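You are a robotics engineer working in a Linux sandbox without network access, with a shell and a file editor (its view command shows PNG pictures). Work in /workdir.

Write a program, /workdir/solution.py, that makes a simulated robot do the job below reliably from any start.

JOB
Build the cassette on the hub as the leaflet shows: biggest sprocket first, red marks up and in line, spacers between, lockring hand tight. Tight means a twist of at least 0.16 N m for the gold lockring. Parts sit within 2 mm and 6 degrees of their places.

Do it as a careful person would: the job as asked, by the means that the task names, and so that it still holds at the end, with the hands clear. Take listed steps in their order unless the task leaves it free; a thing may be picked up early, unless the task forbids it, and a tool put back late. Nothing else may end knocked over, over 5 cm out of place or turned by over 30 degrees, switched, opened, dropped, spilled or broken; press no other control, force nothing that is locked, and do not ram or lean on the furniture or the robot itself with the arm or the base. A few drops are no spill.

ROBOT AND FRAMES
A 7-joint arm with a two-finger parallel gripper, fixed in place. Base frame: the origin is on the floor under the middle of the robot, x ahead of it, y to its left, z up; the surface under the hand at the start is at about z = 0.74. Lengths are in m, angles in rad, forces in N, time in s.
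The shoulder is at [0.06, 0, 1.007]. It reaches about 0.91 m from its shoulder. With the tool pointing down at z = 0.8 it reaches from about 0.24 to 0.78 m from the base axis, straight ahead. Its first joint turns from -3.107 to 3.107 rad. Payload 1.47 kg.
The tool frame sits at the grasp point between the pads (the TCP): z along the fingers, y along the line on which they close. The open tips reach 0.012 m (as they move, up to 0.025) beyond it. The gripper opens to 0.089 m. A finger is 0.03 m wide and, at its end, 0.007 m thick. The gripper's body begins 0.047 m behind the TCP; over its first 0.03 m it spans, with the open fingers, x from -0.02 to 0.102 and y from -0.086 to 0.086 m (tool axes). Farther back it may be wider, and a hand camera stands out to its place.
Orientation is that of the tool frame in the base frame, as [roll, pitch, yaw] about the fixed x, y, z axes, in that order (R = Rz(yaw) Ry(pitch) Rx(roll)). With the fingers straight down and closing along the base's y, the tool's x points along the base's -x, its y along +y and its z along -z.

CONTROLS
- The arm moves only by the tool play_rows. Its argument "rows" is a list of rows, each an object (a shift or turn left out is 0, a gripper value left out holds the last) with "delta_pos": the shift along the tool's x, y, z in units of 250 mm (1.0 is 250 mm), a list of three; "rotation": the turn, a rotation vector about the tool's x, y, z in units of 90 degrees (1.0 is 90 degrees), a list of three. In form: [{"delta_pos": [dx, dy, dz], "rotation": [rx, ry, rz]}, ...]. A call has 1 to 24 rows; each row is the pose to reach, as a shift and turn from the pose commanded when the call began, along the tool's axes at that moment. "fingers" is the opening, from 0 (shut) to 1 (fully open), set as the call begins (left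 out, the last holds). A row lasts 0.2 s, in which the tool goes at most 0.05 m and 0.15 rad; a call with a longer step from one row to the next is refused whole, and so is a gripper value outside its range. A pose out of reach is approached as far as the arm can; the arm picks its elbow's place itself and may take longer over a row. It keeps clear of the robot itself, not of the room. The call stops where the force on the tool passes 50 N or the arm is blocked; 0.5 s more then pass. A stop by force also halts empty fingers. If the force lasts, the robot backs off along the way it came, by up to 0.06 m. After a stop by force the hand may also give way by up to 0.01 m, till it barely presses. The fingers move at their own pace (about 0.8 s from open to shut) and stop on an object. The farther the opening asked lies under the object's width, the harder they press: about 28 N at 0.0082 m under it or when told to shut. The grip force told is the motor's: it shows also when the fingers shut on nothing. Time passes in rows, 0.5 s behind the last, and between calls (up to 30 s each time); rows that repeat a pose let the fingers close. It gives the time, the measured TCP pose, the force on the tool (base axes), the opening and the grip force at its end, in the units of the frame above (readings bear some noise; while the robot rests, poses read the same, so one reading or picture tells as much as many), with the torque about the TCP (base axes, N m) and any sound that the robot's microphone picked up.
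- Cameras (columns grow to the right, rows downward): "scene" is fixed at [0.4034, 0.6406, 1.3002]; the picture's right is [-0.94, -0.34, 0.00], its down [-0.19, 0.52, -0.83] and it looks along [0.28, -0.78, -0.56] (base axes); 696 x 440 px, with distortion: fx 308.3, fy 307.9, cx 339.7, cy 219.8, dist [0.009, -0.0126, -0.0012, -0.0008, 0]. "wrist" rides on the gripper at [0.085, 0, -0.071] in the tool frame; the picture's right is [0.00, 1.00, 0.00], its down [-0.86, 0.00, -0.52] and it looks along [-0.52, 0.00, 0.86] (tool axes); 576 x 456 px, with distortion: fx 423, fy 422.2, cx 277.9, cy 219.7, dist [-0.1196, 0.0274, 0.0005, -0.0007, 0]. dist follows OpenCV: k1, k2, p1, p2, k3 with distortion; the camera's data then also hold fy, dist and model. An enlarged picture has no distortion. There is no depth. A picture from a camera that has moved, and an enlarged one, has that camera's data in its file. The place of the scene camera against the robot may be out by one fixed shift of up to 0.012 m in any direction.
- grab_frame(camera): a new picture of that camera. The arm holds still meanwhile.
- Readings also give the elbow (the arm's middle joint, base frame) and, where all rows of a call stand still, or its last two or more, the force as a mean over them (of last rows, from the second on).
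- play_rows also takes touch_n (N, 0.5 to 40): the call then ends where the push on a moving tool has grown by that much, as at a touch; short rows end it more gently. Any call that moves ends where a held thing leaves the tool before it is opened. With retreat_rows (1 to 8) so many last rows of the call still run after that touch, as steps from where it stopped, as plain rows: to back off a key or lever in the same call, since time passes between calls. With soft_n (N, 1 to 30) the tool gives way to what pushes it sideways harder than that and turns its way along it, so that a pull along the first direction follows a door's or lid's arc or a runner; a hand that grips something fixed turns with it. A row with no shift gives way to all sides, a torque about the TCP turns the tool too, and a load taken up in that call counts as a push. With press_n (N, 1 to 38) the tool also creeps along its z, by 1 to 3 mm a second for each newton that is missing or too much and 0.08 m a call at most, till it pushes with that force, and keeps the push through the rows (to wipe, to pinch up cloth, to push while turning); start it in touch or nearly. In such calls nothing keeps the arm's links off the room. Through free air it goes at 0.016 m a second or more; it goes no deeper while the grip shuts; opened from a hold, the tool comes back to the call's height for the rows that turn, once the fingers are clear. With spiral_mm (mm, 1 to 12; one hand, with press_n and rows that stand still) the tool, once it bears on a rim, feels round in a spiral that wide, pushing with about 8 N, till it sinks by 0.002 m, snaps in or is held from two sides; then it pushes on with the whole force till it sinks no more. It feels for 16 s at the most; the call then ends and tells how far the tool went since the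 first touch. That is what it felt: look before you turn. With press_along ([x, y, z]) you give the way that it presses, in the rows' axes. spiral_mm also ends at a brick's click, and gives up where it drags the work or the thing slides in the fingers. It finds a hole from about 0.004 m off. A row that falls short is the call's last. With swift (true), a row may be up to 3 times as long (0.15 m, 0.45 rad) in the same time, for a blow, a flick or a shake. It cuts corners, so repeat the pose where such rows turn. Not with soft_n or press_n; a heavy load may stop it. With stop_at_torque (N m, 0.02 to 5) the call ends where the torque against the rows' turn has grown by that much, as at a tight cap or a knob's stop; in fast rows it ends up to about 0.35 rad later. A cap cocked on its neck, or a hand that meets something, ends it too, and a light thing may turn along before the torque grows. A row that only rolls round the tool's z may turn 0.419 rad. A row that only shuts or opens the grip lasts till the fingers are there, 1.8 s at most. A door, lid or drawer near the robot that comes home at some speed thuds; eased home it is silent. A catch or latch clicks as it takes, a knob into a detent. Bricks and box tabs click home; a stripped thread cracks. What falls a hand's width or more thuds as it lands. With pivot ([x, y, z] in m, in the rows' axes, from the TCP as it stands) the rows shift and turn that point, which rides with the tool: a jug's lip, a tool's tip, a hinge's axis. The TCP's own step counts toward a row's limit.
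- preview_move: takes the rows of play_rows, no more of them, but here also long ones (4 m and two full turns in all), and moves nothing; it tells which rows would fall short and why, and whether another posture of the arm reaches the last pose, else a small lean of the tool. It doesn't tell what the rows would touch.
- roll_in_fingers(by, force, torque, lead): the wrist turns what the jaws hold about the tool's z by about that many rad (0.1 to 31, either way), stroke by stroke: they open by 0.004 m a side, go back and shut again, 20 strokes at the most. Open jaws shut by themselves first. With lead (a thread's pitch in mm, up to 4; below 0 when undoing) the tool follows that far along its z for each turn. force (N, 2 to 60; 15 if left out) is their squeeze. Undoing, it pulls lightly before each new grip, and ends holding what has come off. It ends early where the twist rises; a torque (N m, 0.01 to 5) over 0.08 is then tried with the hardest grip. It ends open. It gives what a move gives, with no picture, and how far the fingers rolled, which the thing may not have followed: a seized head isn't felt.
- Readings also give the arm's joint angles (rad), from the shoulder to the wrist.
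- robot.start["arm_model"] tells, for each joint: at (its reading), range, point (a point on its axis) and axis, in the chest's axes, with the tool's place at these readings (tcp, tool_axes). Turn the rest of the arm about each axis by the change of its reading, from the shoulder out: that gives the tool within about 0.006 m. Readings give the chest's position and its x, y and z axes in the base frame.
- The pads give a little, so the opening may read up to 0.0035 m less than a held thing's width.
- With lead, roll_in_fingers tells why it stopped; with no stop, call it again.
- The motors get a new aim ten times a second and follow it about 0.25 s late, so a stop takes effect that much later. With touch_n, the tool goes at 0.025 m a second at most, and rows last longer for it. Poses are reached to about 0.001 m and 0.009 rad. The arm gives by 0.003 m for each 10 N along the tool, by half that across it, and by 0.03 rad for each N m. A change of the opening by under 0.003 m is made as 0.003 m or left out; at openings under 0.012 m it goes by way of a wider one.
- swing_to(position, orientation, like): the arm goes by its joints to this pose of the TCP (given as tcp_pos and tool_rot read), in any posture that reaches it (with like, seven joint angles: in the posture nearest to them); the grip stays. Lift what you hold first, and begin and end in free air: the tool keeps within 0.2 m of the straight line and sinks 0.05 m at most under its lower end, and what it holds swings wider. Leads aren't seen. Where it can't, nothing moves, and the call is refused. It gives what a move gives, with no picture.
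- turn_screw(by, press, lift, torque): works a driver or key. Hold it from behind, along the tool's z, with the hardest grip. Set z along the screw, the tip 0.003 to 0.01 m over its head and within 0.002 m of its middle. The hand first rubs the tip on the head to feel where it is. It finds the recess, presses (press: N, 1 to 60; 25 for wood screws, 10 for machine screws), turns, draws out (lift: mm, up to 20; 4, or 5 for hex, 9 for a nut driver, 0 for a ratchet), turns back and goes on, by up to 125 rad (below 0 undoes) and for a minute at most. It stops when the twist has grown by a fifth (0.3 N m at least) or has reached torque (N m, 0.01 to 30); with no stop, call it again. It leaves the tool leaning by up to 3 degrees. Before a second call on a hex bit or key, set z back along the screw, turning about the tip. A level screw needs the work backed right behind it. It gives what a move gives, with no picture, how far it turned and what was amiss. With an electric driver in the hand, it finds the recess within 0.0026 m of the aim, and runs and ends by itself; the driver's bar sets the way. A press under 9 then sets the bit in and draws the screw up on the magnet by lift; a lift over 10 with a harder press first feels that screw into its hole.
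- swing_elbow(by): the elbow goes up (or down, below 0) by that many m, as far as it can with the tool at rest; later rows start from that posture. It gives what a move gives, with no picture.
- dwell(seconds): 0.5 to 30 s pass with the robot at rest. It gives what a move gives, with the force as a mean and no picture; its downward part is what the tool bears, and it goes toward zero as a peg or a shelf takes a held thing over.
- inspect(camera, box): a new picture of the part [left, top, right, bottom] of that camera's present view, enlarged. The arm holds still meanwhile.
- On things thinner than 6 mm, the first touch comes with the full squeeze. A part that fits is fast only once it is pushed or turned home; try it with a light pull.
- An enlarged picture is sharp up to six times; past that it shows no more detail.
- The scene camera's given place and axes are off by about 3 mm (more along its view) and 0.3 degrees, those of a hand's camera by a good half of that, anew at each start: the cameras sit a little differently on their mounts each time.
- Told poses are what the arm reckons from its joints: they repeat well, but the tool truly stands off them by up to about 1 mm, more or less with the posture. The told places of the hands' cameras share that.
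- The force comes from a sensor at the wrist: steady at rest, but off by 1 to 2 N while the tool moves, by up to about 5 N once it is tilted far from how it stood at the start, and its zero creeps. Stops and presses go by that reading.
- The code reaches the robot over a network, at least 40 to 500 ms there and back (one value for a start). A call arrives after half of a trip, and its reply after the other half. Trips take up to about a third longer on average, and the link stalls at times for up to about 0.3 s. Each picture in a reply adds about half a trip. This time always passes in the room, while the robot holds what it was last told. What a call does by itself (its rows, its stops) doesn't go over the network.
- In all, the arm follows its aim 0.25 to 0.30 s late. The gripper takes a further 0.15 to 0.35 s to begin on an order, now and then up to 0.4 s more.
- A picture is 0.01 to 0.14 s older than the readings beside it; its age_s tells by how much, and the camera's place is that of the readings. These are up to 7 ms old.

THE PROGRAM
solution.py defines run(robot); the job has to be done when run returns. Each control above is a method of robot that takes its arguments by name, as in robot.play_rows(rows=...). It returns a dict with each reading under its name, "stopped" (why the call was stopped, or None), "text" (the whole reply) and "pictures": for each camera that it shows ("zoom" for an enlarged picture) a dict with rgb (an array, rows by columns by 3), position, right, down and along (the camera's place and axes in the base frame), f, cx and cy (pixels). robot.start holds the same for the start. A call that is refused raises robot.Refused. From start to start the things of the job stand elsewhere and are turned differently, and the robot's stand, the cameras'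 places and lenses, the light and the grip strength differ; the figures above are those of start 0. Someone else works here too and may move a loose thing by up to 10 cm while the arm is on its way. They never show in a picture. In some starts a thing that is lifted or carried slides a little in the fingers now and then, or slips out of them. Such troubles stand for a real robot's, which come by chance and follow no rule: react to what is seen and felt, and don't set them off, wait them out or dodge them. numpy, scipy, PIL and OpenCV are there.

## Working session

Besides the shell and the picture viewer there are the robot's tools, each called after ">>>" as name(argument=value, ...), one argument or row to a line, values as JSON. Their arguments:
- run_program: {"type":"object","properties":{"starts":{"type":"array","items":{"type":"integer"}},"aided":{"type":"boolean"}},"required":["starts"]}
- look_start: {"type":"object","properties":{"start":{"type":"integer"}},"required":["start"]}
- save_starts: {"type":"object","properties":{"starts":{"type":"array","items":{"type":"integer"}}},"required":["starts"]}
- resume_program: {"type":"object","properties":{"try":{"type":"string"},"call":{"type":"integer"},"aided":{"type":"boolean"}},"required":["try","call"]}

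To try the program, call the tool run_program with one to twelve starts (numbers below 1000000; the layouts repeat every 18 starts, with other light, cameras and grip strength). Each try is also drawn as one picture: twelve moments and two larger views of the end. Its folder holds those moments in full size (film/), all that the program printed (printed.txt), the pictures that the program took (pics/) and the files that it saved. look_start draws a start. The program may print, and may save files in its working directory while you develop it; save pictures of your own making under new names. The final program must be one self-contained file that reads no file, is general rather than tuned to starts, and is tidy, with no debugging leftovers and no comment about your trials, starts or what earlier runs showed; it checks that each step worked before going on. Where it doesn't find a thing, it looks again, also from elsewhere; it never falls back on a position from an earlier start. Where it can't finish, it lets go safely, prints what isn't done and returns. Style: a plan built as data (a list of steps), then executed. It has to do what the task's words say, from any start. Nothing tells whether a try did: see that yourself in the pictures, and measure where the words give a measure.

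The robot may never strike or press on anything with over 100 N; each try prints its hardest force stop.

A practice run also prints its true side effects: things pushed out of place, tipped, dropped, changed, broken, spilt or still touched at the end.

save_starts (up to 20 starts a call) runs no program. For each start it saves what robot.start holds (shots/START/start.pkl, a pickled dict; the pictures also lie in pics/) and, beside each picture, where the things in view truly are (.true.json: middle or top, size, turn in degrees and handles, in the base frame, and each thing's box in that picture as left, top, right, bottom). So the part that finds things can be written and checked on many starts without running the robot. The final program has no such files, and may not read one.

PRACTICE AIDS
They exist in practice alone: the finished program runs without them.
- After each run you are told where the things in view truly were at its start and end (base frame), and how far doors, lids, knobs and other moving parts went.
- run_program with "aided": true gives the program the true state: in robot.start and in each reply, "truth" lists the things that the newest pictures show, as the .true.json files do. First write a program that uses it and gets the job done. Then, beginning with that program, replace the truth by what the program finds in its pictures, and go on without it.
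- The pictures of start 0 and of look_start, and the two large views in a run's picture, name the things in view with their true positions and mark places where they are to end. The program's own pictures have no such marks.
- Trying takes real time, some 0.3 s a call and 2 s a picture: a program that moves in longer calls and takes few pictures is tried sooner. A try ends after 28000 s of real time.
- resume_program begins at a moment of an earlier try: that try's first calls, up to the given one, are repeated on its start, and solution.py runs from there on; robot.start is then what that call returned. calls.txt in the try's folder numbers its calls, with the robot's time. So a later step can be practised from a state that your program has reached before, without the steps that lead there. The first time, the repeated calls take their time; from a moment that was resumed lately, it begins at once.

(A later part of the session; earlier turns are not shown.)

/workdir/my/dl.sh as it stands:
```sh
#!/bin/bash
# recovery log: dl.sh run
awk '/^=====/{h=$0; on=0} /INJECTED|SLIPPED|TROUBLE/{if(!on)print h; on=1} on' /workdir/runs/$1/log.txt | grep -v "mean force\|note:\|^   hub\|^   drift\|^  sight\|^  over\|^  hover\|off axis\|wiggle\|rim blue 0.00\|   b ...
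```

```bash
cd /workdir/my; ./dl.sh 051_start2020 220; echo ------; ./dl.sh 051_start2023 220; ./sm.sh 051_start2020 051_start2023
```

```text
===== put on the 19T
TROUBLE the 19T isn't seated on the hub
 looking at [666.39 326.87 859.09] 161.2
 locate 19T [666.15 326.8 830.51] yaw -135.1 tilt [ 0.01 -0.08] share 0.69 True level 0.85
 grip: cost 2.1 wrists 2 2 lean 10 gap 57.6 hublean 10 slant 0.1
 above t 181.9 p [668.9 328.9 871.2] F [0.1, -0.3, 0.1] w 0.0888 g 0.1
 locate 19T [665.88 326.37 829.74] yaw 149.2 tilt [-0.04 0.14] share 0.47 False level 0.00
 grip: cost 2.1 wrists 2 2 lean 10 gap 57.6 hublean 10 slant 0.1
 down -0.2 t 187.1 p [668.8 328.8 843. ] F [0.2, -0.1, 0.3] w 0.0888 g 0.1
 grip t 188.8 p [669.2 328.4 844.6] F [1.0, -0.6, 2.8] w 0.0788 g 28.3
 weight 0.60 of 0.72
 awkward? strain 0.0 lean 10 roll 0 overhang 4.7
 locate 19T [608.36 298.58 886.33] yaw -135.1 tilt [-0.05 0.09] share 0.85 True level 0.00
 locate 19T [665.79 326.24 875.74] yaw -135.1 tilt [-0.03 0.12] share 0.85 True level 0.00
 insert -29.4 goal -29.2 seat -29.2 t 206.8 p [669.4 328.7 844.5] F [0.0, -0.4, 0.5] w 0.0788 g 27.8
 seat: -0.45 over, share 0.49 [-0. 0.09 -1.56]
===== put on the 17T
TROUBLE the 17T isn't seated on the hub
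 looking at [666.13 326.8 859.07] 299.5
 locate 17T [666.27 326.73 834.61] yaw -134.8 tilt [-0.06 0.1 ] share 0.68 True level 0.85
 grip: cost 2.2 wrists 4 5 lean 10 gap 57.3 hublean 10 slant 0.1
 above t 315.6 p [666.8 326.6 877.5] F [0.2, -0.5, 0.0] w 0.0816 g 0.2
 locate 17T [666. 326.56 833.85] yaw -134.9 tilt [-0. -0.05] share 0.43 False level 0.00
 grip: cost 2.2 wrists 4 5 lean 10 gap 57.3 hublean 10 slant 0.1
 down -0.3 t 320.5 p [666.6 326.9 849.3] F [0.1, -0.7, 0.0] w 0.0816 g 0.0
 grip t 322.4 p [666.7 327.5 851.4] F [-0.4, -0.2, 2.4] w 0.0708 g 28.0
 weight 0.70 of 0.58
 awkward? strain 0.0 lean 10 roll -0 overhang 4.3
 locate 17T [610.8 301.56 886.37] yaw -134.8 tilt [0.4 0.3] share 0.85 True level 0.00
 locate 17T [665.58 326. 875.35] yaw -134.8 tilt [-0.05 -0. ] share 0.86 True level 0.00
 insert -4.4 goal -25.1 seat -25.1 t 338.3 p [666.5 327.8 871.8] F [0.0, -0.7, 0.1] w 0.0708 g 28.4
 insert -25.0 goal -25.1 seat -25.1 t 342.0 p [666.6 327.5 851.2] F [-1.8, -2.5, 5.0] w 0.0708 g 28.4
 seat: -0.32 over, share 0.43 [-0.25 0.19 -4.76]
 locate 17T [665.92 326.69 833.87] yaw -135.3 tilt [-0.17 -0.17] share 0.42 False level 0.34
TROUBLE the 17T isn't seated on the hub
 looking at [666.05 326.48 859. ] 364.2
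 locate 17T [666.24 326.88 834.14] yaw -135.2 tilt [-0.12 -0.07] share 0.63 True level 0.85
 grip: cost 2.0 wrists 5 4 lean 10 gap 57.0 hublean 10 slant 0.0
 above t 381.5 p [666.6 327.3 877.3] F [0.0, -0.2, -0.3] w 0.0816 g 0.1
 locate 17T [666.15 326.76 833.92] yaw -135.2 tilt [-0.04 -0.01] share 0.45 False level 0.00
 grip: cost 2.0 wrists 5 4 lean 10 gap 57.0 hublean 10 slant 0.0
 down -0.6 t 386.7 p [666.7 327. 848.6] F [0.2, -0.4, -0.5] w 0.0816 g 0.0
 grip t 388.2 p [667.3 327.3 851.2] F [-0.1, -0.5, 2.4] w 0.0708 g 27.9
 weight 0.70 of 0.58
 awkward? strain 0.0 lean 10 roll -0 overhang 4.0
 locate 17T [610.53 301.59 886.96] yaw -135.3 tilt [0.3 0.07] share 0.85 True level 0.00
 locate 17T [665.84 326.61 875.6 ] yaw -135.3 tilt [0. 0.1] share 0.85 True level 0.00
 insert -8.7 goal -25.1 seat -25.1 t 402.9 p [666.8 327.5 867.7] F [0.1, -0.3, 0.4] w 0.0708 g 27.7
 insert -25.2 goal -25.1 seat -25.1 t 406.6 p [666.7 327.7 851.2] F [-1.7, -2.1, 5.5] w 0.0708 g 28.0
 seat: -0.32 over, share 0.47 [-0.09 0.18 -1.21]
===== put on the 16T
TROUBLE the 16T isn't seated on the hub
 looking at [666.31 327.08 859.24] 507.5
 locate 16T [666.32 327.28 839.18] yaw -135.1 tilt [0.58 0.61] share 0.72 True level 0.85
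 grip: cost 1.6 wrists -17 -17 lean 10 gap 70.2 hublean 11 slant 0.0
 above t 524.2 p [667.3 328.5 883.1] F [-0.1, -0.6, 0.1] w 0.0776 g 0.1
 locate 16T [666.14 326.84 838.43] yaw -135.1 tilt [ 0.03 -0. ] share 0.55 False level 0.00
 grip: cost 1.6 wrists -17 -17 lean 10 gap 70.2 hublean 11 slant 0.0
 down -0.8 t 529.3 p [667.7 328.1 854.5] F [0.0, -0.6, 0.0] w 0.0776 g 0.1
 grip t 530.8 p [667.5 328.2 856. ] F [-0.6, -0.6, 2.0] w 0.0668 g 28.1
 weight 0.60 of 0.51
 awkward? strain 0.0 lean 11 roll 0 overhang 5.5
 locate 16T [622.3 283.03 886.77] yaw -135.3 tilt [-0.56 -0.64] share 0.90 True level 0.00
 locate 16T [665.94 326.4 875.7 ] yaw -134.9 tilt [-0.1 0.05] share 0.88 True level 0.00
 insert -5.3 goal -20.1 seat -20.9 t 544.6 p [667.4 328.7 871. ] F [0.3, -1.0, -0.5] w 0.0668 g 28.4
 insert -19.6 goal -20.1 seat -20.9 t 548.3 p [667.7 328.3 856.7] F [-0.7, -1.3, 2.0] w 0.0668 g 27.9
 seat: -0.20 over, share 0.49 [-0.06 -0.35 -4.12]
------
===== put on the 19T
TROUBLE the 19T isn't seated on the hub
 seat: -0.20 over, share 0.40 [-0.04 0.02 0.32]
 locate 19T [772.45 220.82 829.6 ] yaw -134.9 tilt [-0.08 -0.2 ] share 0.40 False level 0.34
 looking at [772.19 220.78 858.9 ] 156.4
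 locate 19T [772.76 221.07 830.88] yaw -134.9 tilt [-0.3 -0.27] share 0.69 True level 0.85
 grip: cost 3.4 wrists -18 -18 lean 16 gap 71.2 hublean 16 slant 0.0
 above t 174.0 p [773.9 221.6 872.4] F [-0.1, -0.4, 0.0] w 0.0888 g 0.0
 locate 19T [772.46 220.8 829.52] yaw -135.0 tilt [-0.08 -0.27] share 0.45 False level 0.00
 grip: cost 3.4 wrists -18 -18 lean 16 gap 71.2 hublean 16 slant 0.0
 down -0.0 t 178.6 p [774.1 221.4 844.6] F [-0.3, -0.1, 0.2] w 0.0888 g 0.1
 grip t 180.0 p [774.1 221.9 845.5] F [-0.8, 0.3, 2.0] w 0.0789 g 23.9
 SLIPPED t 182.0 p [775.5 217.1 856.9] F [0.5, -0.8, -0.1] w 0.0672 g 0.6
TROUBLE it slipped out of the fingers
 seat: 7.33 over, share 0.23 [-0.35 -0.16 -3.51]
 locate 19T [772.43 220.96 832.06] yaw -136.6 tilt [-3.23 6.99] share 0.61 False level 0.34
 looking at [772.19 220.78 858.9 ] 196.6
 locate 19T [772.37 221.35 832.72] yaw -136.6 tilt [-3.11 6.29] share 0.69 True level 0.85
 grip: cost 9.4 wrists 59 59 lean 27 gap 52.7 hublean 20 slant 1.8
 above t 213.9 p [771.7 222. 873.5] F [-0.1, -0.4, 0.1] w 0.0888 g 0.0
 locate 19T [772.25 221.27 832.27] yaw -136.6 tilt [-3.53 6.76] share 0.56 True level 0.00
 grip: cost 9.4 wrists 59 59 lean 27 gap 52.7 hublean 20 slant 1.8
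 down -0.2 t 218.3 p [771.8 222.2 845.6] F [-0.2, -0.3, 0.1] w 0.0888 g 0.0
 grip t 219.8 p [771.5 221.7 847.1] F [-1.6, -1.2, 2.5] w 0.0783 g 24.2
 weight 0.40 of 0.72
 awkward? strain 0.0 lean 21 roll -3 overhang 8.0
 SLIPPED t 223.4 p [722.3 261.5 911.3] F [0.0, -0.3, -0.2] w 0.0669 g 0.0
TROUBLE it slipped out of the fingers
 looking at [772.19 220.78 858.9 ] 232.7
 locate 19T [777.19 221.86 833.07] yaw -130.5 tilt [0.04 0.26] share 0.24 True level 0.85
 locate 19T [775.37 225.25 810.93] yaw -115.5 tilt [-10.18 -3.2 ] share 0.22 True level 0.85
 locate 19T [837.75 262.22 748.03] yaw -133.9 tilt [ 0.04 -0.12] share 0.07 False level 0.00
 locate 19T [779.3 361.19 748.45] yaw 56.2 tilt [ 0.4 -0.23] share 0.13 False level 0.00
 locate 19T [664.63 361.91 747.66] yaw 74.8 tilt [0.24 0.11] share 0.09 False level 0.00
 locate 19T [606.88 262.51 748.64] yaw 18.7 tilt [-0.03 -0.25] share 0.08 False level 0.00
 locate 19T [663.85 162.53 747.22] yaw -75.7 tilt [-0.1 0.23] share 0.16 True level 0.00
 locate 19T [779.93 162.63 747.42] yaw 18.8 tilt [0.13 0.26] share 0.13 False level 0.00
 locate 19T [779.27 227.31 848.45] yaw 12.5 tilt [20.15 22.28] share 0.25 False level 0.85
 locate 19T [779.3 361.19 748.45] yaw 56.2 tilt [ 0.4 -0.23] share 0.13 False level 0.85
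 locate 19T [664.63 361.91 747.66] yaw 74.8 tilt [0.24 0.11] share 0.09 False level 0.85
 locate 19T [606.88 262.51 748.64] yaw 18.7 tilt [-0.03 -0.25] share 0.08 False level 0.85
 locate 19T [663.85 162.53 747.22] yaw -75.7 tilt [-0.1 0.23] share 0.16 True level 0.85
 locate 19T [775.79 224.82 818.38] yaw -115.8 tilt [ -2.54 -11.25] share 0.23 True level 0.85
 looking at [651.74 309.96 776.5 ] 266.6
 locate 19T [777.58 222.75 823.5 ] yaw -138.3 tilt [-11.42 16.7 ] share 0.29 True level 0.85
 locate 19T [836.97 262. 747.74] yaw 37.6 tilt [-0.03 0.06] share 0.12 False level 0.00
 locate 19T [778.72 362.27 747.78] yaw 18.5 tilt [ 0.26 -0.11] share 0.09 False level 0.00
 locate 19T [664.9 361.53 747.76] yaw 170.7 tilt [-0.15 -0.13] share 0.11 False level 0.00
 locate 19T [607.07 261.73 747.06] yaw 114.3 tilt [ 0.17 -0.2 ] share 0.11 False level 0.00
 locate 19T [664.44 163.48 748.35] yaw -19.3 tilt [0.1 0.35] share 0.15 True level 0.00
 locate 19T [778.51 163.15 747.67] yaw 94.1 tilt [-0.18 0. ] share 0.19 False level 0.00
 locate 19T [788.49 215.02 801.44] yaw -97.2 tilt [-9.63 4.8 ] share 0.31 True level 0.85
 locate 19T [778.72 362.27 747.78] yaw 18.5 tilt [ 0.26 -0.11] share 0.09 False level 0.85
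 locate 19T [664.9 361.53 747.76] yaw 170.7 tilt [-0.15 -0.13] share 0.11 False level 0.85
 locate 19T [597.83 233.65 784.3 ] yaw -166.2 tilt [-7.74 -6.23] share 0.21 True level 0.85
 locate 19T [664.44 163.48 748.35] yaw -19.3 tilt [0.1 0.35] share 0.15 True level 0.85
 locate 19T [771.85 225.72 817.44] yaw 10.8 tilt [ -0.17 -10.3 ] share 0.33 True level 0.85
 looking at [624.71 112.36 771. ] 300.8
 locate 19T [625.38 112.08 748.7 ] yaw 170.0 tilt [0.05 0.09] share 0.18 False level 0.85
 locate 19T [739.89 112.57 748.25] yaw -56.7 tilt [-0.22 0.16] share 0.14 False level 0.00
 locate 19T [682.28 212.19 747.56] yaw 132.4 tilt [0.58 0.79] share 0.14 False level 0.00
 locate 19T [526.76 160.71 777.59] yaw -109.5 tilt [-0.17 -0.19] share 0.33 True level 0.00
 locate 19T [527.24 161.32 774.93] yaw -16.8 tilt [-0.21 0.98] share 0.30 False level 0.00
 locate 19T [567.48 13.49 748.52] yaw 1.0 tilt [0.61 0.18] share 0.18 False level 0.00
 locate 19T [682.04 12.71 748.85] yaw 151.0 tilt [-0.12 0.09] share 0.16 False level 0.00
 locate 19T [739.89 112.57 748.25] yaw -56.7 tilt [-0.22 0.16] share 0.14 False level 0.85
 locate 19T [682.28 212.19 747.56] yaw 132.4 tilt [0.58 0.79] share 0.14 False level 0.85
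 locate 19T [527.63 161.43 780.16] yaw -168.1 tilt [-5.99 -2.11] share 0.31 False level 0.85
 locate 19T [527.24 161.32 774.93] yaw -16.8 tilt [-0.21 0.98] share 0.30 False level 0.85
 locate 19T [567.48 13.49 748.52] yaw 1.0 tilt [0.61 0.18] share 0.18 False level 0.85
 locate 19T [682.04 12.71 748.85] yaw 151.0 tilt [-0.12 0.09] share 0.16 False level 0.85
 looking at [456.88 228.89 776.5 ] 336.0
 locate 19T [456.74 228.82 746.04] yaw 18.8 tilt [ 0.08 -0.01] share 0.12 False level 0.85
 locate 19T [572.33 229.23 747.46] yaw -18.4 tilt [-0.24 0.02] share 0.11 True level 0.00
 locate 19T [528.53 318.2 776.77] yaw -117.9 tilt [-0.27 0.33] share 0.25 False level 0.00
 locate 19T [398.93 328.36 748.24] yaw 151.5 tilt [-0.15 0.02] share 0.14 False level 0.00
 locate 19T [342.02 229.24 747.47] yaw 94.0 tilt [0.09 0.01] share 0.15 False level 0.00
 locate 19T [399.82 128.93 748.47] yaw 75.8 tilt [0.43 0.07] share 0.22 False level 0.00
 locate 19T [527.78 152.61 776.98] yaw -128.9 tilt [0.62 0.72] share 0.31 True level 0.00
 locate 19T [572.33 229.23 747.46] yaw -18.4 tilt [-0.24 0.02] share 0.11 True level 0.85
 locate 19T [525.06 322.97 779.78] yaw -146.8 tilt [-0.19 -0.41] share 0.20 False level 0.85
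 locate 19T [398.93 328.36 748.24] yaw 151.5 tilt [-0.15 0.02] share 0.14 False level 0.85
 locate 19T [342.02 229.24 747.47] yaw 94.0 tilt [0.09 0.01] share 0.15 False level 0.85
 locate 19T [399.82 128.93 748.47] yaw 75.8 tilt [0.43 0.07] share 0.22 False level 0.85
 locate 19T [527.8 161.11 776.87] yaw 153.8 tilt [1.17 0.2 ] share 0.34 False level 0.85
 looking at [528.88 454.89 776.5 ] 369.8
 locate 19T [529.56 454.17 748.15] yaw -170.5 tilt [-0.15 -0.12] share 0.19 True level 0.85
 locate 19T [643.08 454.3 748.07] yaw -132.8 tilt [-0.11 0.03] share 0.10 False level 0.00
 locate 19T [586.57 554.32 747.95] yaw 19.8 tilt [-0.11 0.09] share 0.03 False level 0.00
 locate 19T [472.47 554.49 748.41] yaw -113.7 tilt [-0.13 0.17] share 0.11 False level 0.00
 locate 19T [450.71 397.99 773.02] yaw -144.4 tilt [-0.43 0.11] share 0.24 True level 0.00
 locate 19T [451.31 397.93 775.35] yaw -143.6 tilt [ 0.06 -0.17] share 0.27 True level 0.00
 locate 19T [528.76 318.86 772.82] yaw 94.9 tilt [0.4 0.06] share 0.14 False level 0.00
 locate 19T [643.08 454.3 748.07] yaw -132.8 tilt [-0.11 0.03] share 0.10 False level 0.85
 locate 19T [586.57 554.32 747.95] yaw 19.8 tilt [-0.11 0.09] share 0.03 False level 0.85
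 locate 19T [472.47 554.49 748.41] yaw -113.7 tilt [-0.13 0.17] share 0.11 False level 0.85
 locate 19T [450.71 397.99 773.02] yaw -144.4 tilt [-0.43 0.11] share 0.24 True level 0.85
 locate 19T [449.51 392.65 772.92] yaw -154.6 tilt [ 0.19 -0.08] share 0.26 True level 0.85
 locate 19T [528.76 318.86 772.82] yaw 94.9 tilt [0.4 0.06] share 0.14 False level 0.85
 looking at [683.04 -18.7 771. ] 403.9
 locate 19T [683.08 -18.82 748.35] yaw -95.1 tilt [-0.12 0.01] share 0.20 False level 0.85
 locate 19T [797.62 -19.26 747.68] yaw 133.8 tilt [-0.11 0.13] share 0.04 False level 0.00
 locate 19T [740.46 80.69 747.84] yaw 170.9 tilt [ 0. -0.09] share 0.13 False level 0.00
 locate 19T [625.21 81.55 747.3 ] yaw 94.9 tilt [ 0.13 -0.1 ] share 0.13 False level 0.00
 locate 19T [567.3 -19.22 746.91] yaw 19.9 tilt [ 0.12 -0.18] share 0.16 False level 0.00
 locate 19T [ 625.65 -117.94 748.36] yaw -75.5 tilt [ 0.46 -0.25] share 0.25 False level 0.00
 locate 19T [ 740.63 -118.29 747.47] yaw 75.9 tilt [-0.02 -0.35] share 0.09 False level 0.00
 locate 19T [797.62 -19.26 747.68] yaw 133.8 tilt [-0.11 0.13] share 0.04 False level 0.85
 locate 19T [740.46 80.69 747.84] yaw 170.9 tilt [ 0. -0.09] share 0.13 False level 0.85
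 locate 19T [625.21 81.55 747.3 ] yaw 94.9 tilt [ 0.13 -0.1 ] share 0.13 False level 0.85
 locate 19T [567.3 -19.22 746.91] yaw 19.9 tilt [ 0.12 -0.18] share 0.16 False level 0.85
 locate 19T [ 625.65 -117.94 748.36] yaw -75.5 tilt [ 0.46 -0.25] share 0.25 False level 0.85
 locate 19T [ 740.63 -118.29 747.47] yaw 75.9 tilt [-0.02 -0.35] share 0.09 False level 0.85
TROUBLE the 19T wasn't found
 looking at [772.19 220.78 858.9 ] 444.2
 locate 19T [776.57 220.39 833.94] yaw -149.3 tilt [ 0.09 -0.16] share 0.25 True level 0.85
 locate 19T [774.77 223.2 803.77] yaw -172.2 tilt [0.11 0.25] share 0.21 True level 0.85
 locate 19T [837.39 261.3 748.73] yaw -170.7 tilt [-0.02 0.07] share 0.07 False level 0.00
 locate 19T [778.72 361.25 748.85] yaw 55.8 tilt [-0.15 -0.27] share 0.11 False level 0.00
 locate 19T [664.35 361.73 747.93] yaw -170.0 tilt [-0.33 -0.07] share 0.08 False level 0.00
 locate 19T [607.29 262.19 748.62] yaw 133.9 tilt [-0.05 -0.28] share 0.09 False level 0.00
 locate 19T [665.04 161.85 748.42] yaw 94.9 tilt [ 0.04 -0.09] share 0.18 False level 0.00
 locate 19T [779.48 162.7 748.18] yaw -132.5 tilt [0.21 0.17] share 0.13 False level 0.00
 locate 19T [780.1 223.58 842.82] yaw 79.5 tilt [24.02 13.3 ] share 0.26 False level 0.85
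 locate 19T [778.72 361.25 748.85] yaw 55.8 tilt [-0.15 -0.27] share 0.11 False level 0.85
 locate 19T [664.35 361.73 747.93] yaw -170.0 tilt [-0.33 -0.07] share 0.08 False level 0.85
 locate 19T [607.29 262.19 748.62] yaw 133.9 tilt [-0.05 -0.28] share 0.09 False level 0.85
 locate 19T [665.04 161.85 748.42] yaw 94.9 tilt [ 0.04 -0.09] share 0.18 False level 0.85
 locate 19T [774.6 224.27 806.07] yaw -153.9 tilt [-0.11 -0.33] share 0.23 True level 0.85
 looking at [651.74 309.96 776.5 ] 478.2
 locate 19T [773.94 228.57 838.36] yaw -37.1 tilt [-31.12 17.57] share 0.27 True level 0.85
 locate 19T [837.53 261.55 747.05] yaw -19.5 tilt [-0.36 -0.19] share 0.09 False level 0.00
 locate 19T [778.99 361.34 747.79] yaw 18.8 tilt [ 0.01 -0.09] share 0.10 False level 0.00
 locate 19T [664.05 361.93 746.92] yaw -38.3 tilt [-0.08 0.12] share 0.11 False level 0.00
 locate 19T [595.56 232.45 765.11] yaw -25.1 tilt [ 0.23 -0.37] share 0.17 False level 0.00
 locate 19T [664.76 163.36 747.82] yaw -19.5 tilt [ 0.17 -0.14] share 0.15 True level 0.00
 locate 19T [779.65 162.18 747.63] yaw 18.9 tilt [ 0.17 -0.14] share 0.14 False level 0.00
 locate 19T [837.53 261.55 747.05] yaw -19.5 tilt [-0.36 -0.19] share 0.09 False level 0.85
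 locate 19T [778.99 361.34 747.79] yaw 18.8 tilt [ 0.01 -0.09] share 0.10 False level 0.85
 locate 19T [664.05 361.93 746.92] yaw -38.3 tilt [-0.08 0.12] share 0.11 False level 0.85
 locate 19T [596.9 234.82 771.53] yaw 49.2 tilt [-0.17 0.09] share 0.17 False level 0.85
 locate 19T [664.76 163.36 747.82] yaw -19.5 tilt [ 0.17 -0.14] share 0.15 True level 0.85
 locate 19T [771.94 225.74 818.28] yaw 11.3 tilt [-1.35 -9.25] share 0.37 True level 0.85
 looking at [624.71 112.36 771. ] 512.2
 locate 19T [624.68 111.67 747.58] yaw 151.5 tilt [-0.16 0.04] share 0.19 False level 0.85
 locate 19T [739.99 111.81 748.32] yaw -0.9 tilt [ 0.51 -0.37] share 0.18 False level 0.00
 locate 19T [682.23 211.47 748.27] yaw 95.2 tilt [-0.23 0.37] share 0.13 False level 0.00
 locate 19T [526.44 160.81 776.57] yaw -109.6 tilt [ 0.03 -0.06] share 0.34 True level 0.00
 locate 19T [526.49 152.84 776.98] yaw -111.7 tilt [-0.78 0. ] share 0.29 True level 0.00
 locate 19T [566.91 12.76 748.05] yaw -18.8 tilt [-0.05 -0.67] share 0.18 False level 0.00
 locate 19T [682.1 12.89 749.08] yaw 151.5 tilt [-0.31 -0.33] share 0.15 False level 0.00
 locate 19T [739.99 111.81 748.32] yaw -0.9 tilt [ 0.51 -0.37] share 0.18 False level 0.85
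 locate 19T [682.23 211.47 748.27] yaw 95.2 tilt [-0.23 0.37] share 0.13 False level 0.85
 locate 19T [527.13 161.63 779.49] yaw -168.1 tilt [-6.09 -2.53] share 0.30 False level 0.85
 locate 19T [524.5 154.15 777.48] yaw -115.4 tilt [0.07 0.54] share 0.32 True level 0.85
 locate 19T [566.91 12.76 748.05] yaw -18.8 tilt [-0.05 -0.67] share 0.18 False level 0.85
 locate 19T [682.1 12.89 749.08] yaw 151.5 tilt [-0.31 -0.33] share 0.15 False level 0.85
 looking at [456.88 228.89 776.5 ] 546.8
 locate 19T [456.7 227.75 747.9 ] yaw 17.7 tilt [0.07 0.01] share 0.17 False level 0.85
 locate 19T [572.34 229.69 747.61] yaw -37.2 tilt [-0.11 0.11] share 0.11 True level 0.00
 locate 19T [530.46 319.08 771.76] yaw -120.5 tilt [-0.02 0.24] share 0.24 False level 0.00
 locate 19T [399.56 328.14 748.35] yaw -56.9 tilt [-0.09 0.06] share 0.13 False level 0.00
 locate 19T [342.32 229.05 748.4 ] yaw -151.7 tilt [ 0.37 -0.11] share 0.12 False level 0.00
 locate 19T [399.01 129.51 747.77] yaw 75.2 tilt [-0.44 0.48] share 0.20 False level 0.00
 locate 19T [528.18 152.58 777.5 ] yaw -128.2 tilt [0.37 0.86] share 0.29 True level 0.00
 locate 19T [572.34 229.69 747.61] yaw -37.2 tilt [-0.11 0.11] share 0.11 True level 0.85
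 locate 19T [530.46 319.08 771.76] yaw -120.5 tilt [-0.02 0.24] share 0.24 False level 0.85
 locate 19T [399.56 328.14 748.35] yaw -56.9 tilt [-0.09 0.06] share 0.13 False level 0.85
 locate 19T [342.32 229.05 748.4 ] yaw -151.7 tilt [ 0.37 -0.11] share 0.12 False level 0.85
 locate 19T [399.01 129.51 747.77] yaw 75.2 tilt [-0.44 0.48] share 0.20 False level 0.85
 locate 19T [526.8 161.21 778.07] yaw -167.7 tilt [ 1.57 -0.11] share 0.34 False level 0.85
 looking at [528.88 454.89 776.5 ] 580.5
 locate 19T [528.31 454.28 748.92] yaw -171.0 tilt [ 0.04 -0.23] share 0.18 True level 0.85
 locate 19T [644.35 455.26 748.48] yaw -132.0 tilt [-0.07 -0.13] share 0.11 False level 0.00
 locate 19T [587.06 554.97 748.24] yaw 132.8 tilt [ 0.03 -0.01] share 0.03 False level 0.00
 locate 19T [472.2 554.12 747.91] yaw 76.4 tilt [ 0.24 -0.27] share 0.09 False level 0.00
 locate 19T [449.38 395.47 773.42] yaw -159.2 tilt [-0.52 -0.44] share 0.24 True level 0.00
 locate 19T [451.44 398.32 776.91] yaw -144.1 tilt [-0.45 -0.78] share 0.25 True level 0.00
 locate 19T [585.9 355.92 748.5 ] yaw 114.3 tilt [-0.06 0.45] share 0.15 True level 0.00
 locate 19T [644.35 455.26 748.48] yaw -132.0 tilt [-0.07 -0.13] share 0.11 False level 0.85
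 locate 19T [587.06 554.97 748.24] yaw 132.8 tilt [ 0.03 -0.01] share 0.03 False level 0.85
 locate 19T [472.2 554.12 747.91] yaw 76.4 tilt [ 0.24 -0.27] share 0.09 False level 0.85
 locate 19T [449.38 395.47 773.42] yaw -159.2 tilt [-0.52 -0.44] share 0.24 True level 0.85
 locate 19T [450.4 395.88 777.88] yaw -158.6 tilt [ 0.85 -0.78] share 0.26 True level 0.85
 locate 19T [585.9 355.92 748.5 ] yaw 114.3 tilt [-0.06 0.45] share 0.15 True level 0.85
 looking at [683.04 -18.7 771. ] 614.6
 locate 19T [683.16 -19.58 748.2 ] yaw -76.6 tilt [0.11 0.01] share 0.20 False level 0.85
 locate 19T [798.12 -17.77 748.72] yaw 56.8 tilt [-0.12 0.04] share 0.04 False level 0.00
 locate 19T [740.38 80.28 748.34] yaw -38.0 tilt [-0.08 0. ] share 0.14 False level 0.00
 locate 19T [625.59 80.66 747.46] yaw 56.8 tilt [-0.03 0.11] share 0.14 False level 0.00
 locate 19T [567.88 -19.52 749.11] yaw -150.9 tilt [-0.27 -0.05] share 0.17 False level 0.00
 locate 19T [ 625.56 -119.02 745.91] yaw 132.8 tilt [0.49 0.52] share 0.23 False level 0.00
 locate 19T [ 740.55 -118.22 747.05] yaw 76.3 tilt [ 0.33 -0.11] share 0.08 False level 0.00
 locate 19T [798.12 -17.77 748.72] yaw 56.8 tilt [-0.12 0.04] share 0.04 False level 0.85
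 locate 19T [740.38 80.28 748.34] yaw -38.0 tilt [-0.08 0. ] share 0.14 False level 0.85
 locate 19T [625.59 80.66 747.46] yaw 56.8 tilt [-0.03 0.11] share 0.14 False level 0.85
 locate 19T [567.88 -19.52 749.11] yaw -150.9 tilt [-0.27 -0.05] share 0.17 False level 0.85
 locate 19T [ 625.56 -119.02 745.91] yaw 132.8 tilt [0.49 0.52] share 0.23 False level 0.85
 locate 19T [ 740.55 -118.22 747.05] yaw 76.3 tilt [ 0.33 -0.11] share 0.08 False level 0.85
TROUBLE the 19T wasn't found
## 051_start2020
look over:
find the : HUB0.44
21T: w-35/-93 L0 wt0.70 d0.1,0.1? g-33.4 > -4.8 -31.0 -33.7 S-0.34/0.68
spacer 1: w-22/-2 L22 wt0.10 d-0.1,0.1 g-26.6 > -26.2 blue1.
19T: w-50/-93 L0 wt0.60 d0.1,0.1 g-28.4 > -5.3 -28.6 S-0.17/0.44 !the 19-tooth sprocket isn't seated on the hub! w2/2 L10 wt0.60 d-0.1,0.1 g-29.2 > -29.4 S-0.45/0.49
spacer 2: w-16/-2 L22 wt0.20 d-0.1,0.1 g-22.1 > -21.9 blue1.
17T: w-98/-91 L0 wt0.40 d0.0,0.0 g-24.5 > -24.0 S-0.11/0.41 !the 17-tooth sprocket isn't seated on the hub! w4/5 L10 wt0.70 d-0.1,0.2 g-25.1 > -4.4 -25.0 S-0.32/0.43 !the 17-tooth sprocket isn't seated on the hub! w5/4 L10 wt0.70 d-0.2,0.5 g-25.1 > -8.7 -25.2 S-0.32/0.47
spacer 3: w-115/-92 L0 wt0.00 d0.2,0.1 g-19.1 > -19.0 blue1.
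16T: w-29/-95 L0 wt0.40 d-0.1,-0.1 g-20.6 > -4.6 -20.9 S-0.03/0.43 !the 16-tooth sprocket isn't seated on the hub! w-17/-17 L10 wt0.60 d-0.2,0.2 g-20.1 > -5.3 -19.6 S-0.20/0.49
spacer 4: w-18/-92 L0 wt0.20 d0.0,0.0 g-15.1 > -14.9 blue1.
15T: w-68/-89 L0 wt0.40 d-0.0,-0.0 g-16.2 > -16.1 S-0.03/0.48
spacer 5: w-120/-92 L0 wt0.20 d-0.1,-0.1 g-11.2 > -11.3 blue1.
14T: w-93/-94 L0 wt0.40 d-0.1,-0.1 g-12.0 > -4.4 -11.9 S-0.08/0.53
spacer 6: w-21/-92 L0 wt0.10 d-0.1,-0.0 g-7.3 > -7.2 lies [-0.26 -0.07 -9.46]
13T: w-30/-86 L0 wt0.20 d-0.1,-0.1 g-8.4 > -5.2 -8.6 S-0.06/0.49
spacer 7: w-118/-92 L0 wt0.00 d0.2,0.1 g-3.2 > 1.3 -3.2 lies [-0.23 -0.53 -6.48]
12T: w-35/-92 L0 wt0.20 d0.0,0.0 g-3.7 > -3.3 S0.02/0.57
spacer 8: w-124/-92 L0 wt0.10 d-0.1,-0.1 g1.2 > 1.4 lies [ 0.26 -0.15 -1.74]
11T: w-49/-82 L0 wt0.00 d-0.0,-0.0 g-0.1 > -0.2 S-0.10/0.84
lockring: w17/-92 L0 wt0.50 g14.5 > 14.8 HUB0.28 lies [ 0.18 -0.39 14.36]
screw the:stroke 0.0 2.299999999 14.1 13.6 12.8 11.9 11.4 10.6 9.8 8.9 8.1 NA (37.57:-0.24) (37.67:0.27) (37.77:0.27) (37.87:0.41) held0.40
take the :
## 051_start2023
look over:
find the : HUB0.48
21T: w42/-3 L16 wt0.50 d0.3,-0.8 g-33.4 > -4.5 -18.9 -33.7 S-0.12/0.74
spacer 1: w-40/-3 L22 wt0.20 d-0.1,0.1 g-26.2 > -26.2 blue1.
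19T: w37/10 L16 wt0.80 d0.0,-0.0 g-27.8 > 0.5 -19.6 -28.0 S-0.14/0.38 !the 19-tooth sprocket isn't seated on the hub! S-0.20/0.40 !it slipped out of the fingers! S7.33/0.23 TILT7 TILT6 TILT7 w59/59 L27 wt0.40 !it slipped out of the fingers! !the 19-tooth sprocket wasn't found! !the 19-tooth sprocket wasn't found!
```

```bash
cd /workdir/my; wc -l src/*; cat src/a_geometry.py src/b_shapes.py src/dbg.py
```

```text
  164 src/a_geometry.py
  180 src/b_shapes.py
  338 src/c_vision.py
  179 src/d_arm.py
   14 src/dbg.py
  673 src/e_job.py
   31 src/x1.py
   17 src/x2.py
   49 src/x3.py
   42 src/x4.py
   37 src/x5.py
   62 src/x6.py
   19 src/x7.py
   10 src/x8.py
   15 src/x9.py
 1830 total
"""Builds the cassette on the hub: sprockets from big to small, spacers between, then the lockring."""
from collections import Counter
from dataclasses import dataclass
from functools import lru_cache
from itertools import combinations, product

import cv2
import numpy as np
from scipy.fft import fft2, ifft2, next_fast_len
from scipy.spatial.transform import Rotation

MM = 0.001
UP = np.array([0.0, 0.0, 1.0])

# the robot
SHOULDER = np.array([0.06, 0.0, 1.007])
SHORTEST_STRETCH, LONGEST_STRETCH = 0.14, 0.63
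WRIST_LIMIT = 2.6
TRAVEL_HEIGHT = 0.912
ARM_GIVE = 0.3 * MM                         # per newton
LEANS = np.radians([0, 10, 16, 22, 27])
STEEP_LEANS = np.radians([38, 49])          # to get at a part that has fallen
CAMERA_PLACE = np.array([0.0849, 0.0002, -0.0707])
CAMERA_AXES = np.array([[0.0, 1.0, 0.0], [-0.856, 0.0, -0.517], [-0.517, 0.0, 0.856]])
FINGER_COLOUR = np.array([0.368, 0.336, 0.296])     # shares of red, green and blue in average light
PAST_THE_LOAD = np.array([-0.27, 0.0, 1.0])     # a line of sight, in the tool's axes, that no held part blocks
CELL = 1.0 * MM                             # of the maps in which parts are searched for

# the bench and the parts
BENCH_HEIGHT = 0.739
BOARD_HEIGHT = 0.748
CHAIN_PITCH = 12.7 * MM
SPACER_RADII = (17.5 * MM, 20.9 * MM)
SPACER_THICKNESS = 2.36 * MM
LOCKRING_RADII = (11.7 * MM, 20.0 * MM)
FLANGE_RADIUS = 29 * MM
FLANGE_DEPTH = 35.2 * MM
THREAD_LEAD = 1.06 * MM / (2 * np.pi)       # per radian
THREAD_START = 14.5 * MM                    # the lockring's top over the hub's rim where its thread catches
THREAD_END = 8.0 * MM                       # and where it is home
TURNING_BITE = 4.6 * MM                     # how far the finger tips reach below its top while they turn it
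SNUG, HAND_TIGHT = 0.16, 0.24               # N m

# the way of working
FULL_SQUEEZE = 12 * MM                      # how far under a part's width the jaws are told to close
GENTLE_SQUEEZE = 4 * MM                     # more would pop a part out that only the very tips hold
ATTEMPTS, PATIENCE = 12, 500.0              # how often, and for how many seconds, a step is tried
WIGGLES = [(5, 0.4 * MM, 0.026), (5, 0.8 * MM, 0.04), (7, 0.9 * MM, 0.04), (8, 1.4 * MM, 0.05)]     # push, sway, turn


class Setback(Exception):
    """An attempt went wrong; the step can be tried again."""


# ---------------------------------------------------------------- geometry

def wrap(angle):
    return (angle + np.pi) % (2 * np.pi) - np.pi


def unit(v):
    return v / np.maximum(np.linalg.norm(v, axis=-1, keepdims=True), 1e-12)


def turn_z(angle):
    return Rotation.from_euler("z", angle).as_matrix()


def turn_y(angle):
    return Rotation.from_euler("y", angle).as_matrix()


def pointing_down(heading, lean=0.0):
    """Tool axes with the fingers down, their tips leaning toward the camera's side."""
    return turn_z(heading) @ turn_y(lean) @ np.diag([-1.0, 1.0, -1.0])


def azimuth(point):
    return np.arctan2(point[1] - SHOULDER[1], point[0] - SHOULDER[0])


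def wrist_angle(point, heading):
    """About what the last joint reads with the tool pointing down at this point."""
    return wrap(azimuth(point) - heading - np.pi)


def heading_for(point, wrist):
    return azimuth(point) - wrist - np.pi


def stretch(tool):
    """How far from the shoulder the wrist's centre has to be for this tool pose."""
    along = tool.R[:, 2]
    flange = tool.p - 0.247 * along - SHOULDER
    return float(np.linalg.norm(flange - 0.076 * unit(flange - (flange @ along) * along)))


def strain(tool):
    """Zero for a tool pose that the arm reaches with ease; grows quickly beyond that."""
    wrist, span = wrist_angle(tool.p, tool.heading), stretch(tool)
    return 2000 * max(SHORTEST_STRETCH - span, span - LONGEST_STRETCH, 0) + 200 * max(abs(wrist) - WRIST_LIMIT, 0)


def level_distance(a, b):
    return float(np.linalg.norm(a[:2] - b[:2]))


def ring_points(radius, z=0.0, count=36):
    angles = np.linspace(0, 2 * np.pi, count, endpoint=False)
    return np.c_[radius * np.cos(angles), radius * np.sin(angles), np.full(count, z)]


class Pose:
    """A rigid placement: position p and axes R."""

    def __init__(self, p=(0.0, 0.0, 0.0), R=None):
        self.p = np.array(p, float)
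        self.R = np.eye(3) if R is None else np.array(R, float)

    def __matmul__(self, other):
        return Pose(self.p + self.R @ other.p, self.R @ other.R)

    def inverse(self):
        return Pose(-self.R.T @ self.p, self.R.T)

    def apply(self, points):
        return points @ self.R.T + self.p

    def nudged(self, step):
        """Shifted by step[:3] and turned about its own origin by the rotation vector step[3:]."""
        return Pose(self.p + step[:3], Rotation.from_rotvec(step[3:]).as_matrix() @ self.R)

    def offset_from(self, other):
        return np.r_[self.p - other.p, Rotation.from_matrix(self.R @ other.R.T).as_rotvec()]

    def raised(self, height):
        return Pose(self.p + height * UP, self.R)

    def at_height(self, z):
        return self.raised(z - self.p[2])

    def spun(self, angle):
        return Pose(self.p, self.R @ turn_z(angle))

    @property
    def yaw(self):
        return np.arctan2(self.R[1, 0], self.R[0, 0])

    @property
    def heading(self):
        """The yaw of a tool that points down."""
        return wrap(self.yaw + np.pi)

    @property
    def lean(self):
        """The lean of a tool that points down."""
        return np.arcsin(self.R[2, 0])

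    @property
    def tilt(self):
        return np.arccos(np.clip(self.R[2, 2], -1.0, 1.0))


NOMINAL_MOUNT = Pose(CAMERA_PLACE, unit(CAMERA_AXES).T)


# ---------------------------------------------------------------- shapes of the parts

class Outline:
    """Edge samples of a thing in its own frame.

    `faces` is, for an edge that shows from one side only, the direction of that side, else zero.
    """

    def __init__(self, points, tangents, faces=None):
        self.points, self.tangents = points, tangents
        self.faces = np.zeros_like(points) if faces is None else faces

    def __add__(self, other):
        return Outline(np.vstack([self.points, other.points]), np.vstack([self.tangents, other.tangents]),
                       np.vstack([self.faces, other.faces]))

    def seen_from(self, side):
        """The same edges, showing only to eyes on their right (side 1) or left (side -1)."""
        return Outline(self.points, self.tangents, side * np.cross(self.tangents, UP))

    def lowered(self, depth):
        return Outline(self.points - depth * UP, self.tangents, self.faces)

    def only(self, keep):
        return Outline(self.points[keep], self.tangents[keep], self.faces[keep])

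    def in_view(self, view, pose):
        """The edge samples that the view can show, with their pixels and edge normals there."""
        points = pose.apply(self.points)
        pixels = view.project(points)
        along = unit(view.project(points + 1e-5 * self.tangents @ pose.R.T) - pixels)
        facing = ((self.faces @ pose.R.T) * unit(view.camera.p - points)).sum(axis=1)
        keep = view.contains(pixels) & ((facing > 0.05) | ~self.faces.any(axis=1))
        return self.points[keep], pixels[keep], np.c_[along[:, 1], -along[:, 0]][keep]


def path_outline(corners, spacing):
    """Evenly spaced samples along a polyline."""
    steps = np.diff(corners, axis=0)
    ends = np.cumsum(np.linalg.norm(steps, axis=1))
    count = max(int(round(ends[-1] / spacing)), 1)
    at = (np.arange(count) + 0.5) * ends[-1] / count
    index = np.searchsorted(ends, at)
    tangents = unit(steps[index])
    return Outline(corners[index + 1] - tangents * (ends[index] - at)[:, None], tangents)


def polar_outline(angles, radii, z, spacing):
    return path_outline(np.c_[radii * np.cos(angles), radii * np.sin(angles), np.full(len(angles), z)], spacing)


def circle_outline(radius, z=0.0, spacing=0.8 * MM):
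    return polar_outline(np.linspace(0, 2 * np.pi, 181), radius, z, spacing)


def spline_outline(inner, outer, half_width, marked_half_width, z=0.0):
    """Nine splines: at the inner radius around every 40 degrees, widest at the red mark."""
    degrees = np.arange(0.0, 360.1, 0.2)
    off_middle = abs((degrees + 20) % 40 - 20)
    limit = np.where(abs(wrap(np.radians(degrees))) < np.radians(20), marked_half_width, half_width)
    return polar_outline(np.radians(degrees), np.where(off_middle < limit, inner, outer), z, 0.55 * MM)


def finger_outline():
    """Straight silhouette edges of the fully open fingers, in the tool frame."""
    lines = [((-11, 44.4, 11.0), (12, 44.4, 11.0)), ((-14.5, 44.4, 7), (-14.5, 44.4, -16)),
             ((16, 47.5, 9.3), (16, 50.5, 9.3)), ((16, 51.1, 8), (16, 51.1, -2)),
             ((16, 51.9, -7), (16, 51.9, -18))]
    pieces = [path_outline(np.array(line) * [1, side, 1] * MM, 0.7 * MM) for line in lines for side in (-1, 1)]
    return sum(pieces[1:], pieces[0])


def tip_reach(opening):
    """How far the finger tips stand beyond the TCP at this opening."""
    return np.sqrt((54.7 * MM) ** 2 - (opening / 2 - 9.4 * MM) ** 2) - 29.4 * MM


def hand_points(opening):
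    """Points on the underside of the fingers, their links and the camera, in the tool frame."""
    finger = [(0, 0), (0, 7), (10, 7), (20, 7.5), (30, 8), (40, 18), (50, 32), (59, 41), (90, 41), (15, 0), (30, 0)]
    points = [(x * MM, side * (opening / 2 + out * MM), tip_reach(opening) - up * MM)
              for up, out in finger for x in (-15, -7, 0, 7, 15) for side in (-1, 1)]
    body = [(x, -47) for x in (-20, 20, 40, 60, 80, 102)] + [(102, -70), (102, -95), (-40, -80), (-45, -120)]
    return np.array(points + [(x * MM, y * MM, z * MM) for x, z in body for y in range(-60, 61, 10)])


def clearance(points, posts):
    """The least distance from the points to upright posts, given as rows of x, y, top height and radius."""
    aside = np.linalg.norm(points[:, None, :2] - posts[:, :2], axis=2) - posts[:, 3]
    return float(np.maximum(aside, points[:, None, 2] - posts[:, 2]).min())


@dataclass(frozen=True, eq=False)
class Part:
    """A kind of part. Its origin is the middle of its top face; x points to its red mark, if any."""

    name: str
    outline: Outline        # all its edges, for measuring
    template: Outline       # its plainest edges, for searching
    least_score: float      # how well the template has to match
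    least_share: float      # how much of the outline has to match
    waits_at: float         # height of its top as it is laid out
    thickness: float = 0.0
    width: float = 0.0      # what the gripper reads on it
    bite: float = 0.0       # how far the finger tips reach below its top
    weight: float = 0.0     # N, roughly
    teeth: int = 0

    def contact(self, place, heading):
        """How far off its middle, along the heading, the jaws meet the part: they close on the nearest teeth."""
        if not self.teeth:
            return 0.0
        return -self.width / 2 * np.sin(wrap(self.teeth * (place.yaw - heading - np.pi / 2)) / self.teeth)

    def slant(self, place, heading):
        """How far below its middle one of the jaws meets a tilted part."""
        return self.width / 2 * abs(place.R[:, 2] @ turn_z(heading)[:, 1])

    def lies_flat(self, place):
        """Whether it lies so close to the bench or a board that the finger tips can't reach below it."""
        return self.thickness < self.bite and place.tilt < 0.15 and place.p[2] < BOARD_HEIGHT + 10 * MM

    def grip(self, place, heading, lean):
        """The tool pose that holds the part where it lies. A leaning hand grips near its low corner."""
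        corner, full_lean = (-13 * MM, 0.1) if self.lies_flat(place) else (-11 * MM, 0.35)
        axes, leaning = pointing_down(heading, lean), min(lean / full_lean, 1.0)
        spot = place.apply(turn_z(heading - place.yaw)[:, 0] * leaning * self.contact(place, heading))
        spot -= (self.bite + self.slant(place, heading)) * UP
        return Pose(spot - axes @ [corner * leaning, 0.0, tip_reach(self.width)], axes)

    def overhang(self, held):
        """How far the fingers' lowest corner stands below the part's top, given its pose in the tool frame."""
        corners = [(x, y * self.width / 2, tip_reach(self.width)) for x in (-15 * MM, 15 * MM) for y in (-1, 1)]
        return -held.inverse().apply(np.array(corners))[:, 2].min()


def sprocket(teeth):
    pitch_radius = CHAIN_PITCH / 2 / np.sin(np.pi / teeth)
    angles = np.linspace(0, 2 * np.pi, 100 * teeth + 1)
    phase = abs((angles * teeth / (2 * np.pi) + 0.5) % 1 - 0.5)
    height = np.interp(phase, [0, 0.062, 0.11, 0.158, 0.2, 0.24, 0.3, 0.39, 0.5],
                       [2.0, 1.97, 1.18, 0.09, -1.09, -2.01, -2.92, -3.62, -3.86]) * MM
    rim = polar_outline(angles, pitch_radius + height, 0.0, 1.0 * MM)
    bore = spline_outline(16.26 * MM, 17.45 * MM, 8.1, 13.3)
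    return Part(f"{teeth}-tooth sprocket", rim + bore, rim, 0.66, 0.6, 0.7765, thickness=1.8 * MM,
                width=2 * pitch_radius + 1.7 * MM, bite=(4.3 if teeth > 11 else 3.7) * MM, weight=0.002 * teeth ** 2,
                teeth=teeth)


def spacer():
    inner, outer = (circle_outline(r) for r in SPACER_RADII)
    walls = inner.lowered(SPACER_THICKNESS).seen_from(-1) + outer.lowered(SPACER_THICKNESS).seen_from(1)
    return Part("spacer", inner + outer + walls, inner + outer, 0.66, 0.56, 0.771, thickness=SPACER_THICKNESS,
                width=41.3 * MM, bite=5.0 * MM)


def lockring():
    inner, outer = LOCKRING_RADII
    chamfer = 0.65 * MM
    edges = (circle_outline(inner, -chamfer) + circle_outline(inner + chamfer)
             + circle_outline(outer, -chamfer) + circle_outline(outer - chamfer))
    return Part("lockring", edges, circle_outline(inner + 0.2 * MM) + circle_outline(outer), 0.7, 0.5, 0.7595,
                thickness=12 * MM, width=39.1 * MM, bite=7.0 * MM, weight=0.4)


def hub():
    """Its origin is the middle of the freehub's rim; the axle stands out above it."""
    edges = (circle_outline(5 * MM, 12 * MM) + circle_outline(7.5 * MM, 8 * MM) + circle_outline(8.5 * MM, 7 * MM)
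             + circle_outline(15.07 * MM) + spline_outline(15.52 * MM, 16.32 * MM, 12.5, 17.4)
             + spline_outline(16.02 * MM, 17.25 * MM, 9.8, 14.8, -0.9 * MM))
    template = (circle_outline(5 * MM, 12 * MM, 0.4 * MM) + circle_outline(8.5 * MM, 7 * MM, 0.7 * MM)
                + circle_outline(15.1 * MM, 0.0, 1.2 * MM) + circle_outline(FLANGE_RADIUS, -FLANGE_DEPTH, 1.5 * MM))
    return Part("hub", edges, template, 0.4, 0.5, 0.857, width=34.5 * MM)


SPROCKETS = [sprocket(teeth) for teeth in (21, 19, 17, 16, 15, 14, 13, 12, 11)]
SPACER, LOCKRING, HUB = spacer(), lockring(), hub()
STACKING_ORDER = [part for wheel in SPROCKETS for part in (SPACER, wheel)][1:] + [LOCKRING]


import pickle  # DBG
np.set_printoptions(suppress=True, precision=2, linewidth=200)  # DBG
LOG = open("log.txt", "w")  # DBG
def log(*a): print(*a, file=LOG, flush=True)  # DBG
def fmt(P): return f"{P.p*1000} yaw {np.degrees(P.yaw):.1f} tilt {np.degrees(P.R[:2,2])}"  # DBG
def dbg_note(s):  # DBG
    known = ('clock','tcp_pos','tool_rot','force:','torque','gripper_width','grasp_force','joint angles','elbow','joints allow','chest')  # DBG
    ex = [x for x in s.reply['text'].split('\n') if not x.startswith(known)]  # DBG
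    if ex and s.reply is not s.robot.start: log('   note:', [x[:200] for x in ex])  # DBG
def show(s, tag):  # DBG
    l = s.reply  # DBG
    log(' ', tag, 't', l['clock'], 'p', s.tool.p*1000, 'err', s.tool.offset_from(s.aim)*1000, 'F', l['force'], 'T', l['torque'], 'w', l['gripper_width'], 'g', l['grasp_force'], 'q', np.array(l['joint angles'])[[2,6]])  # DBG
```

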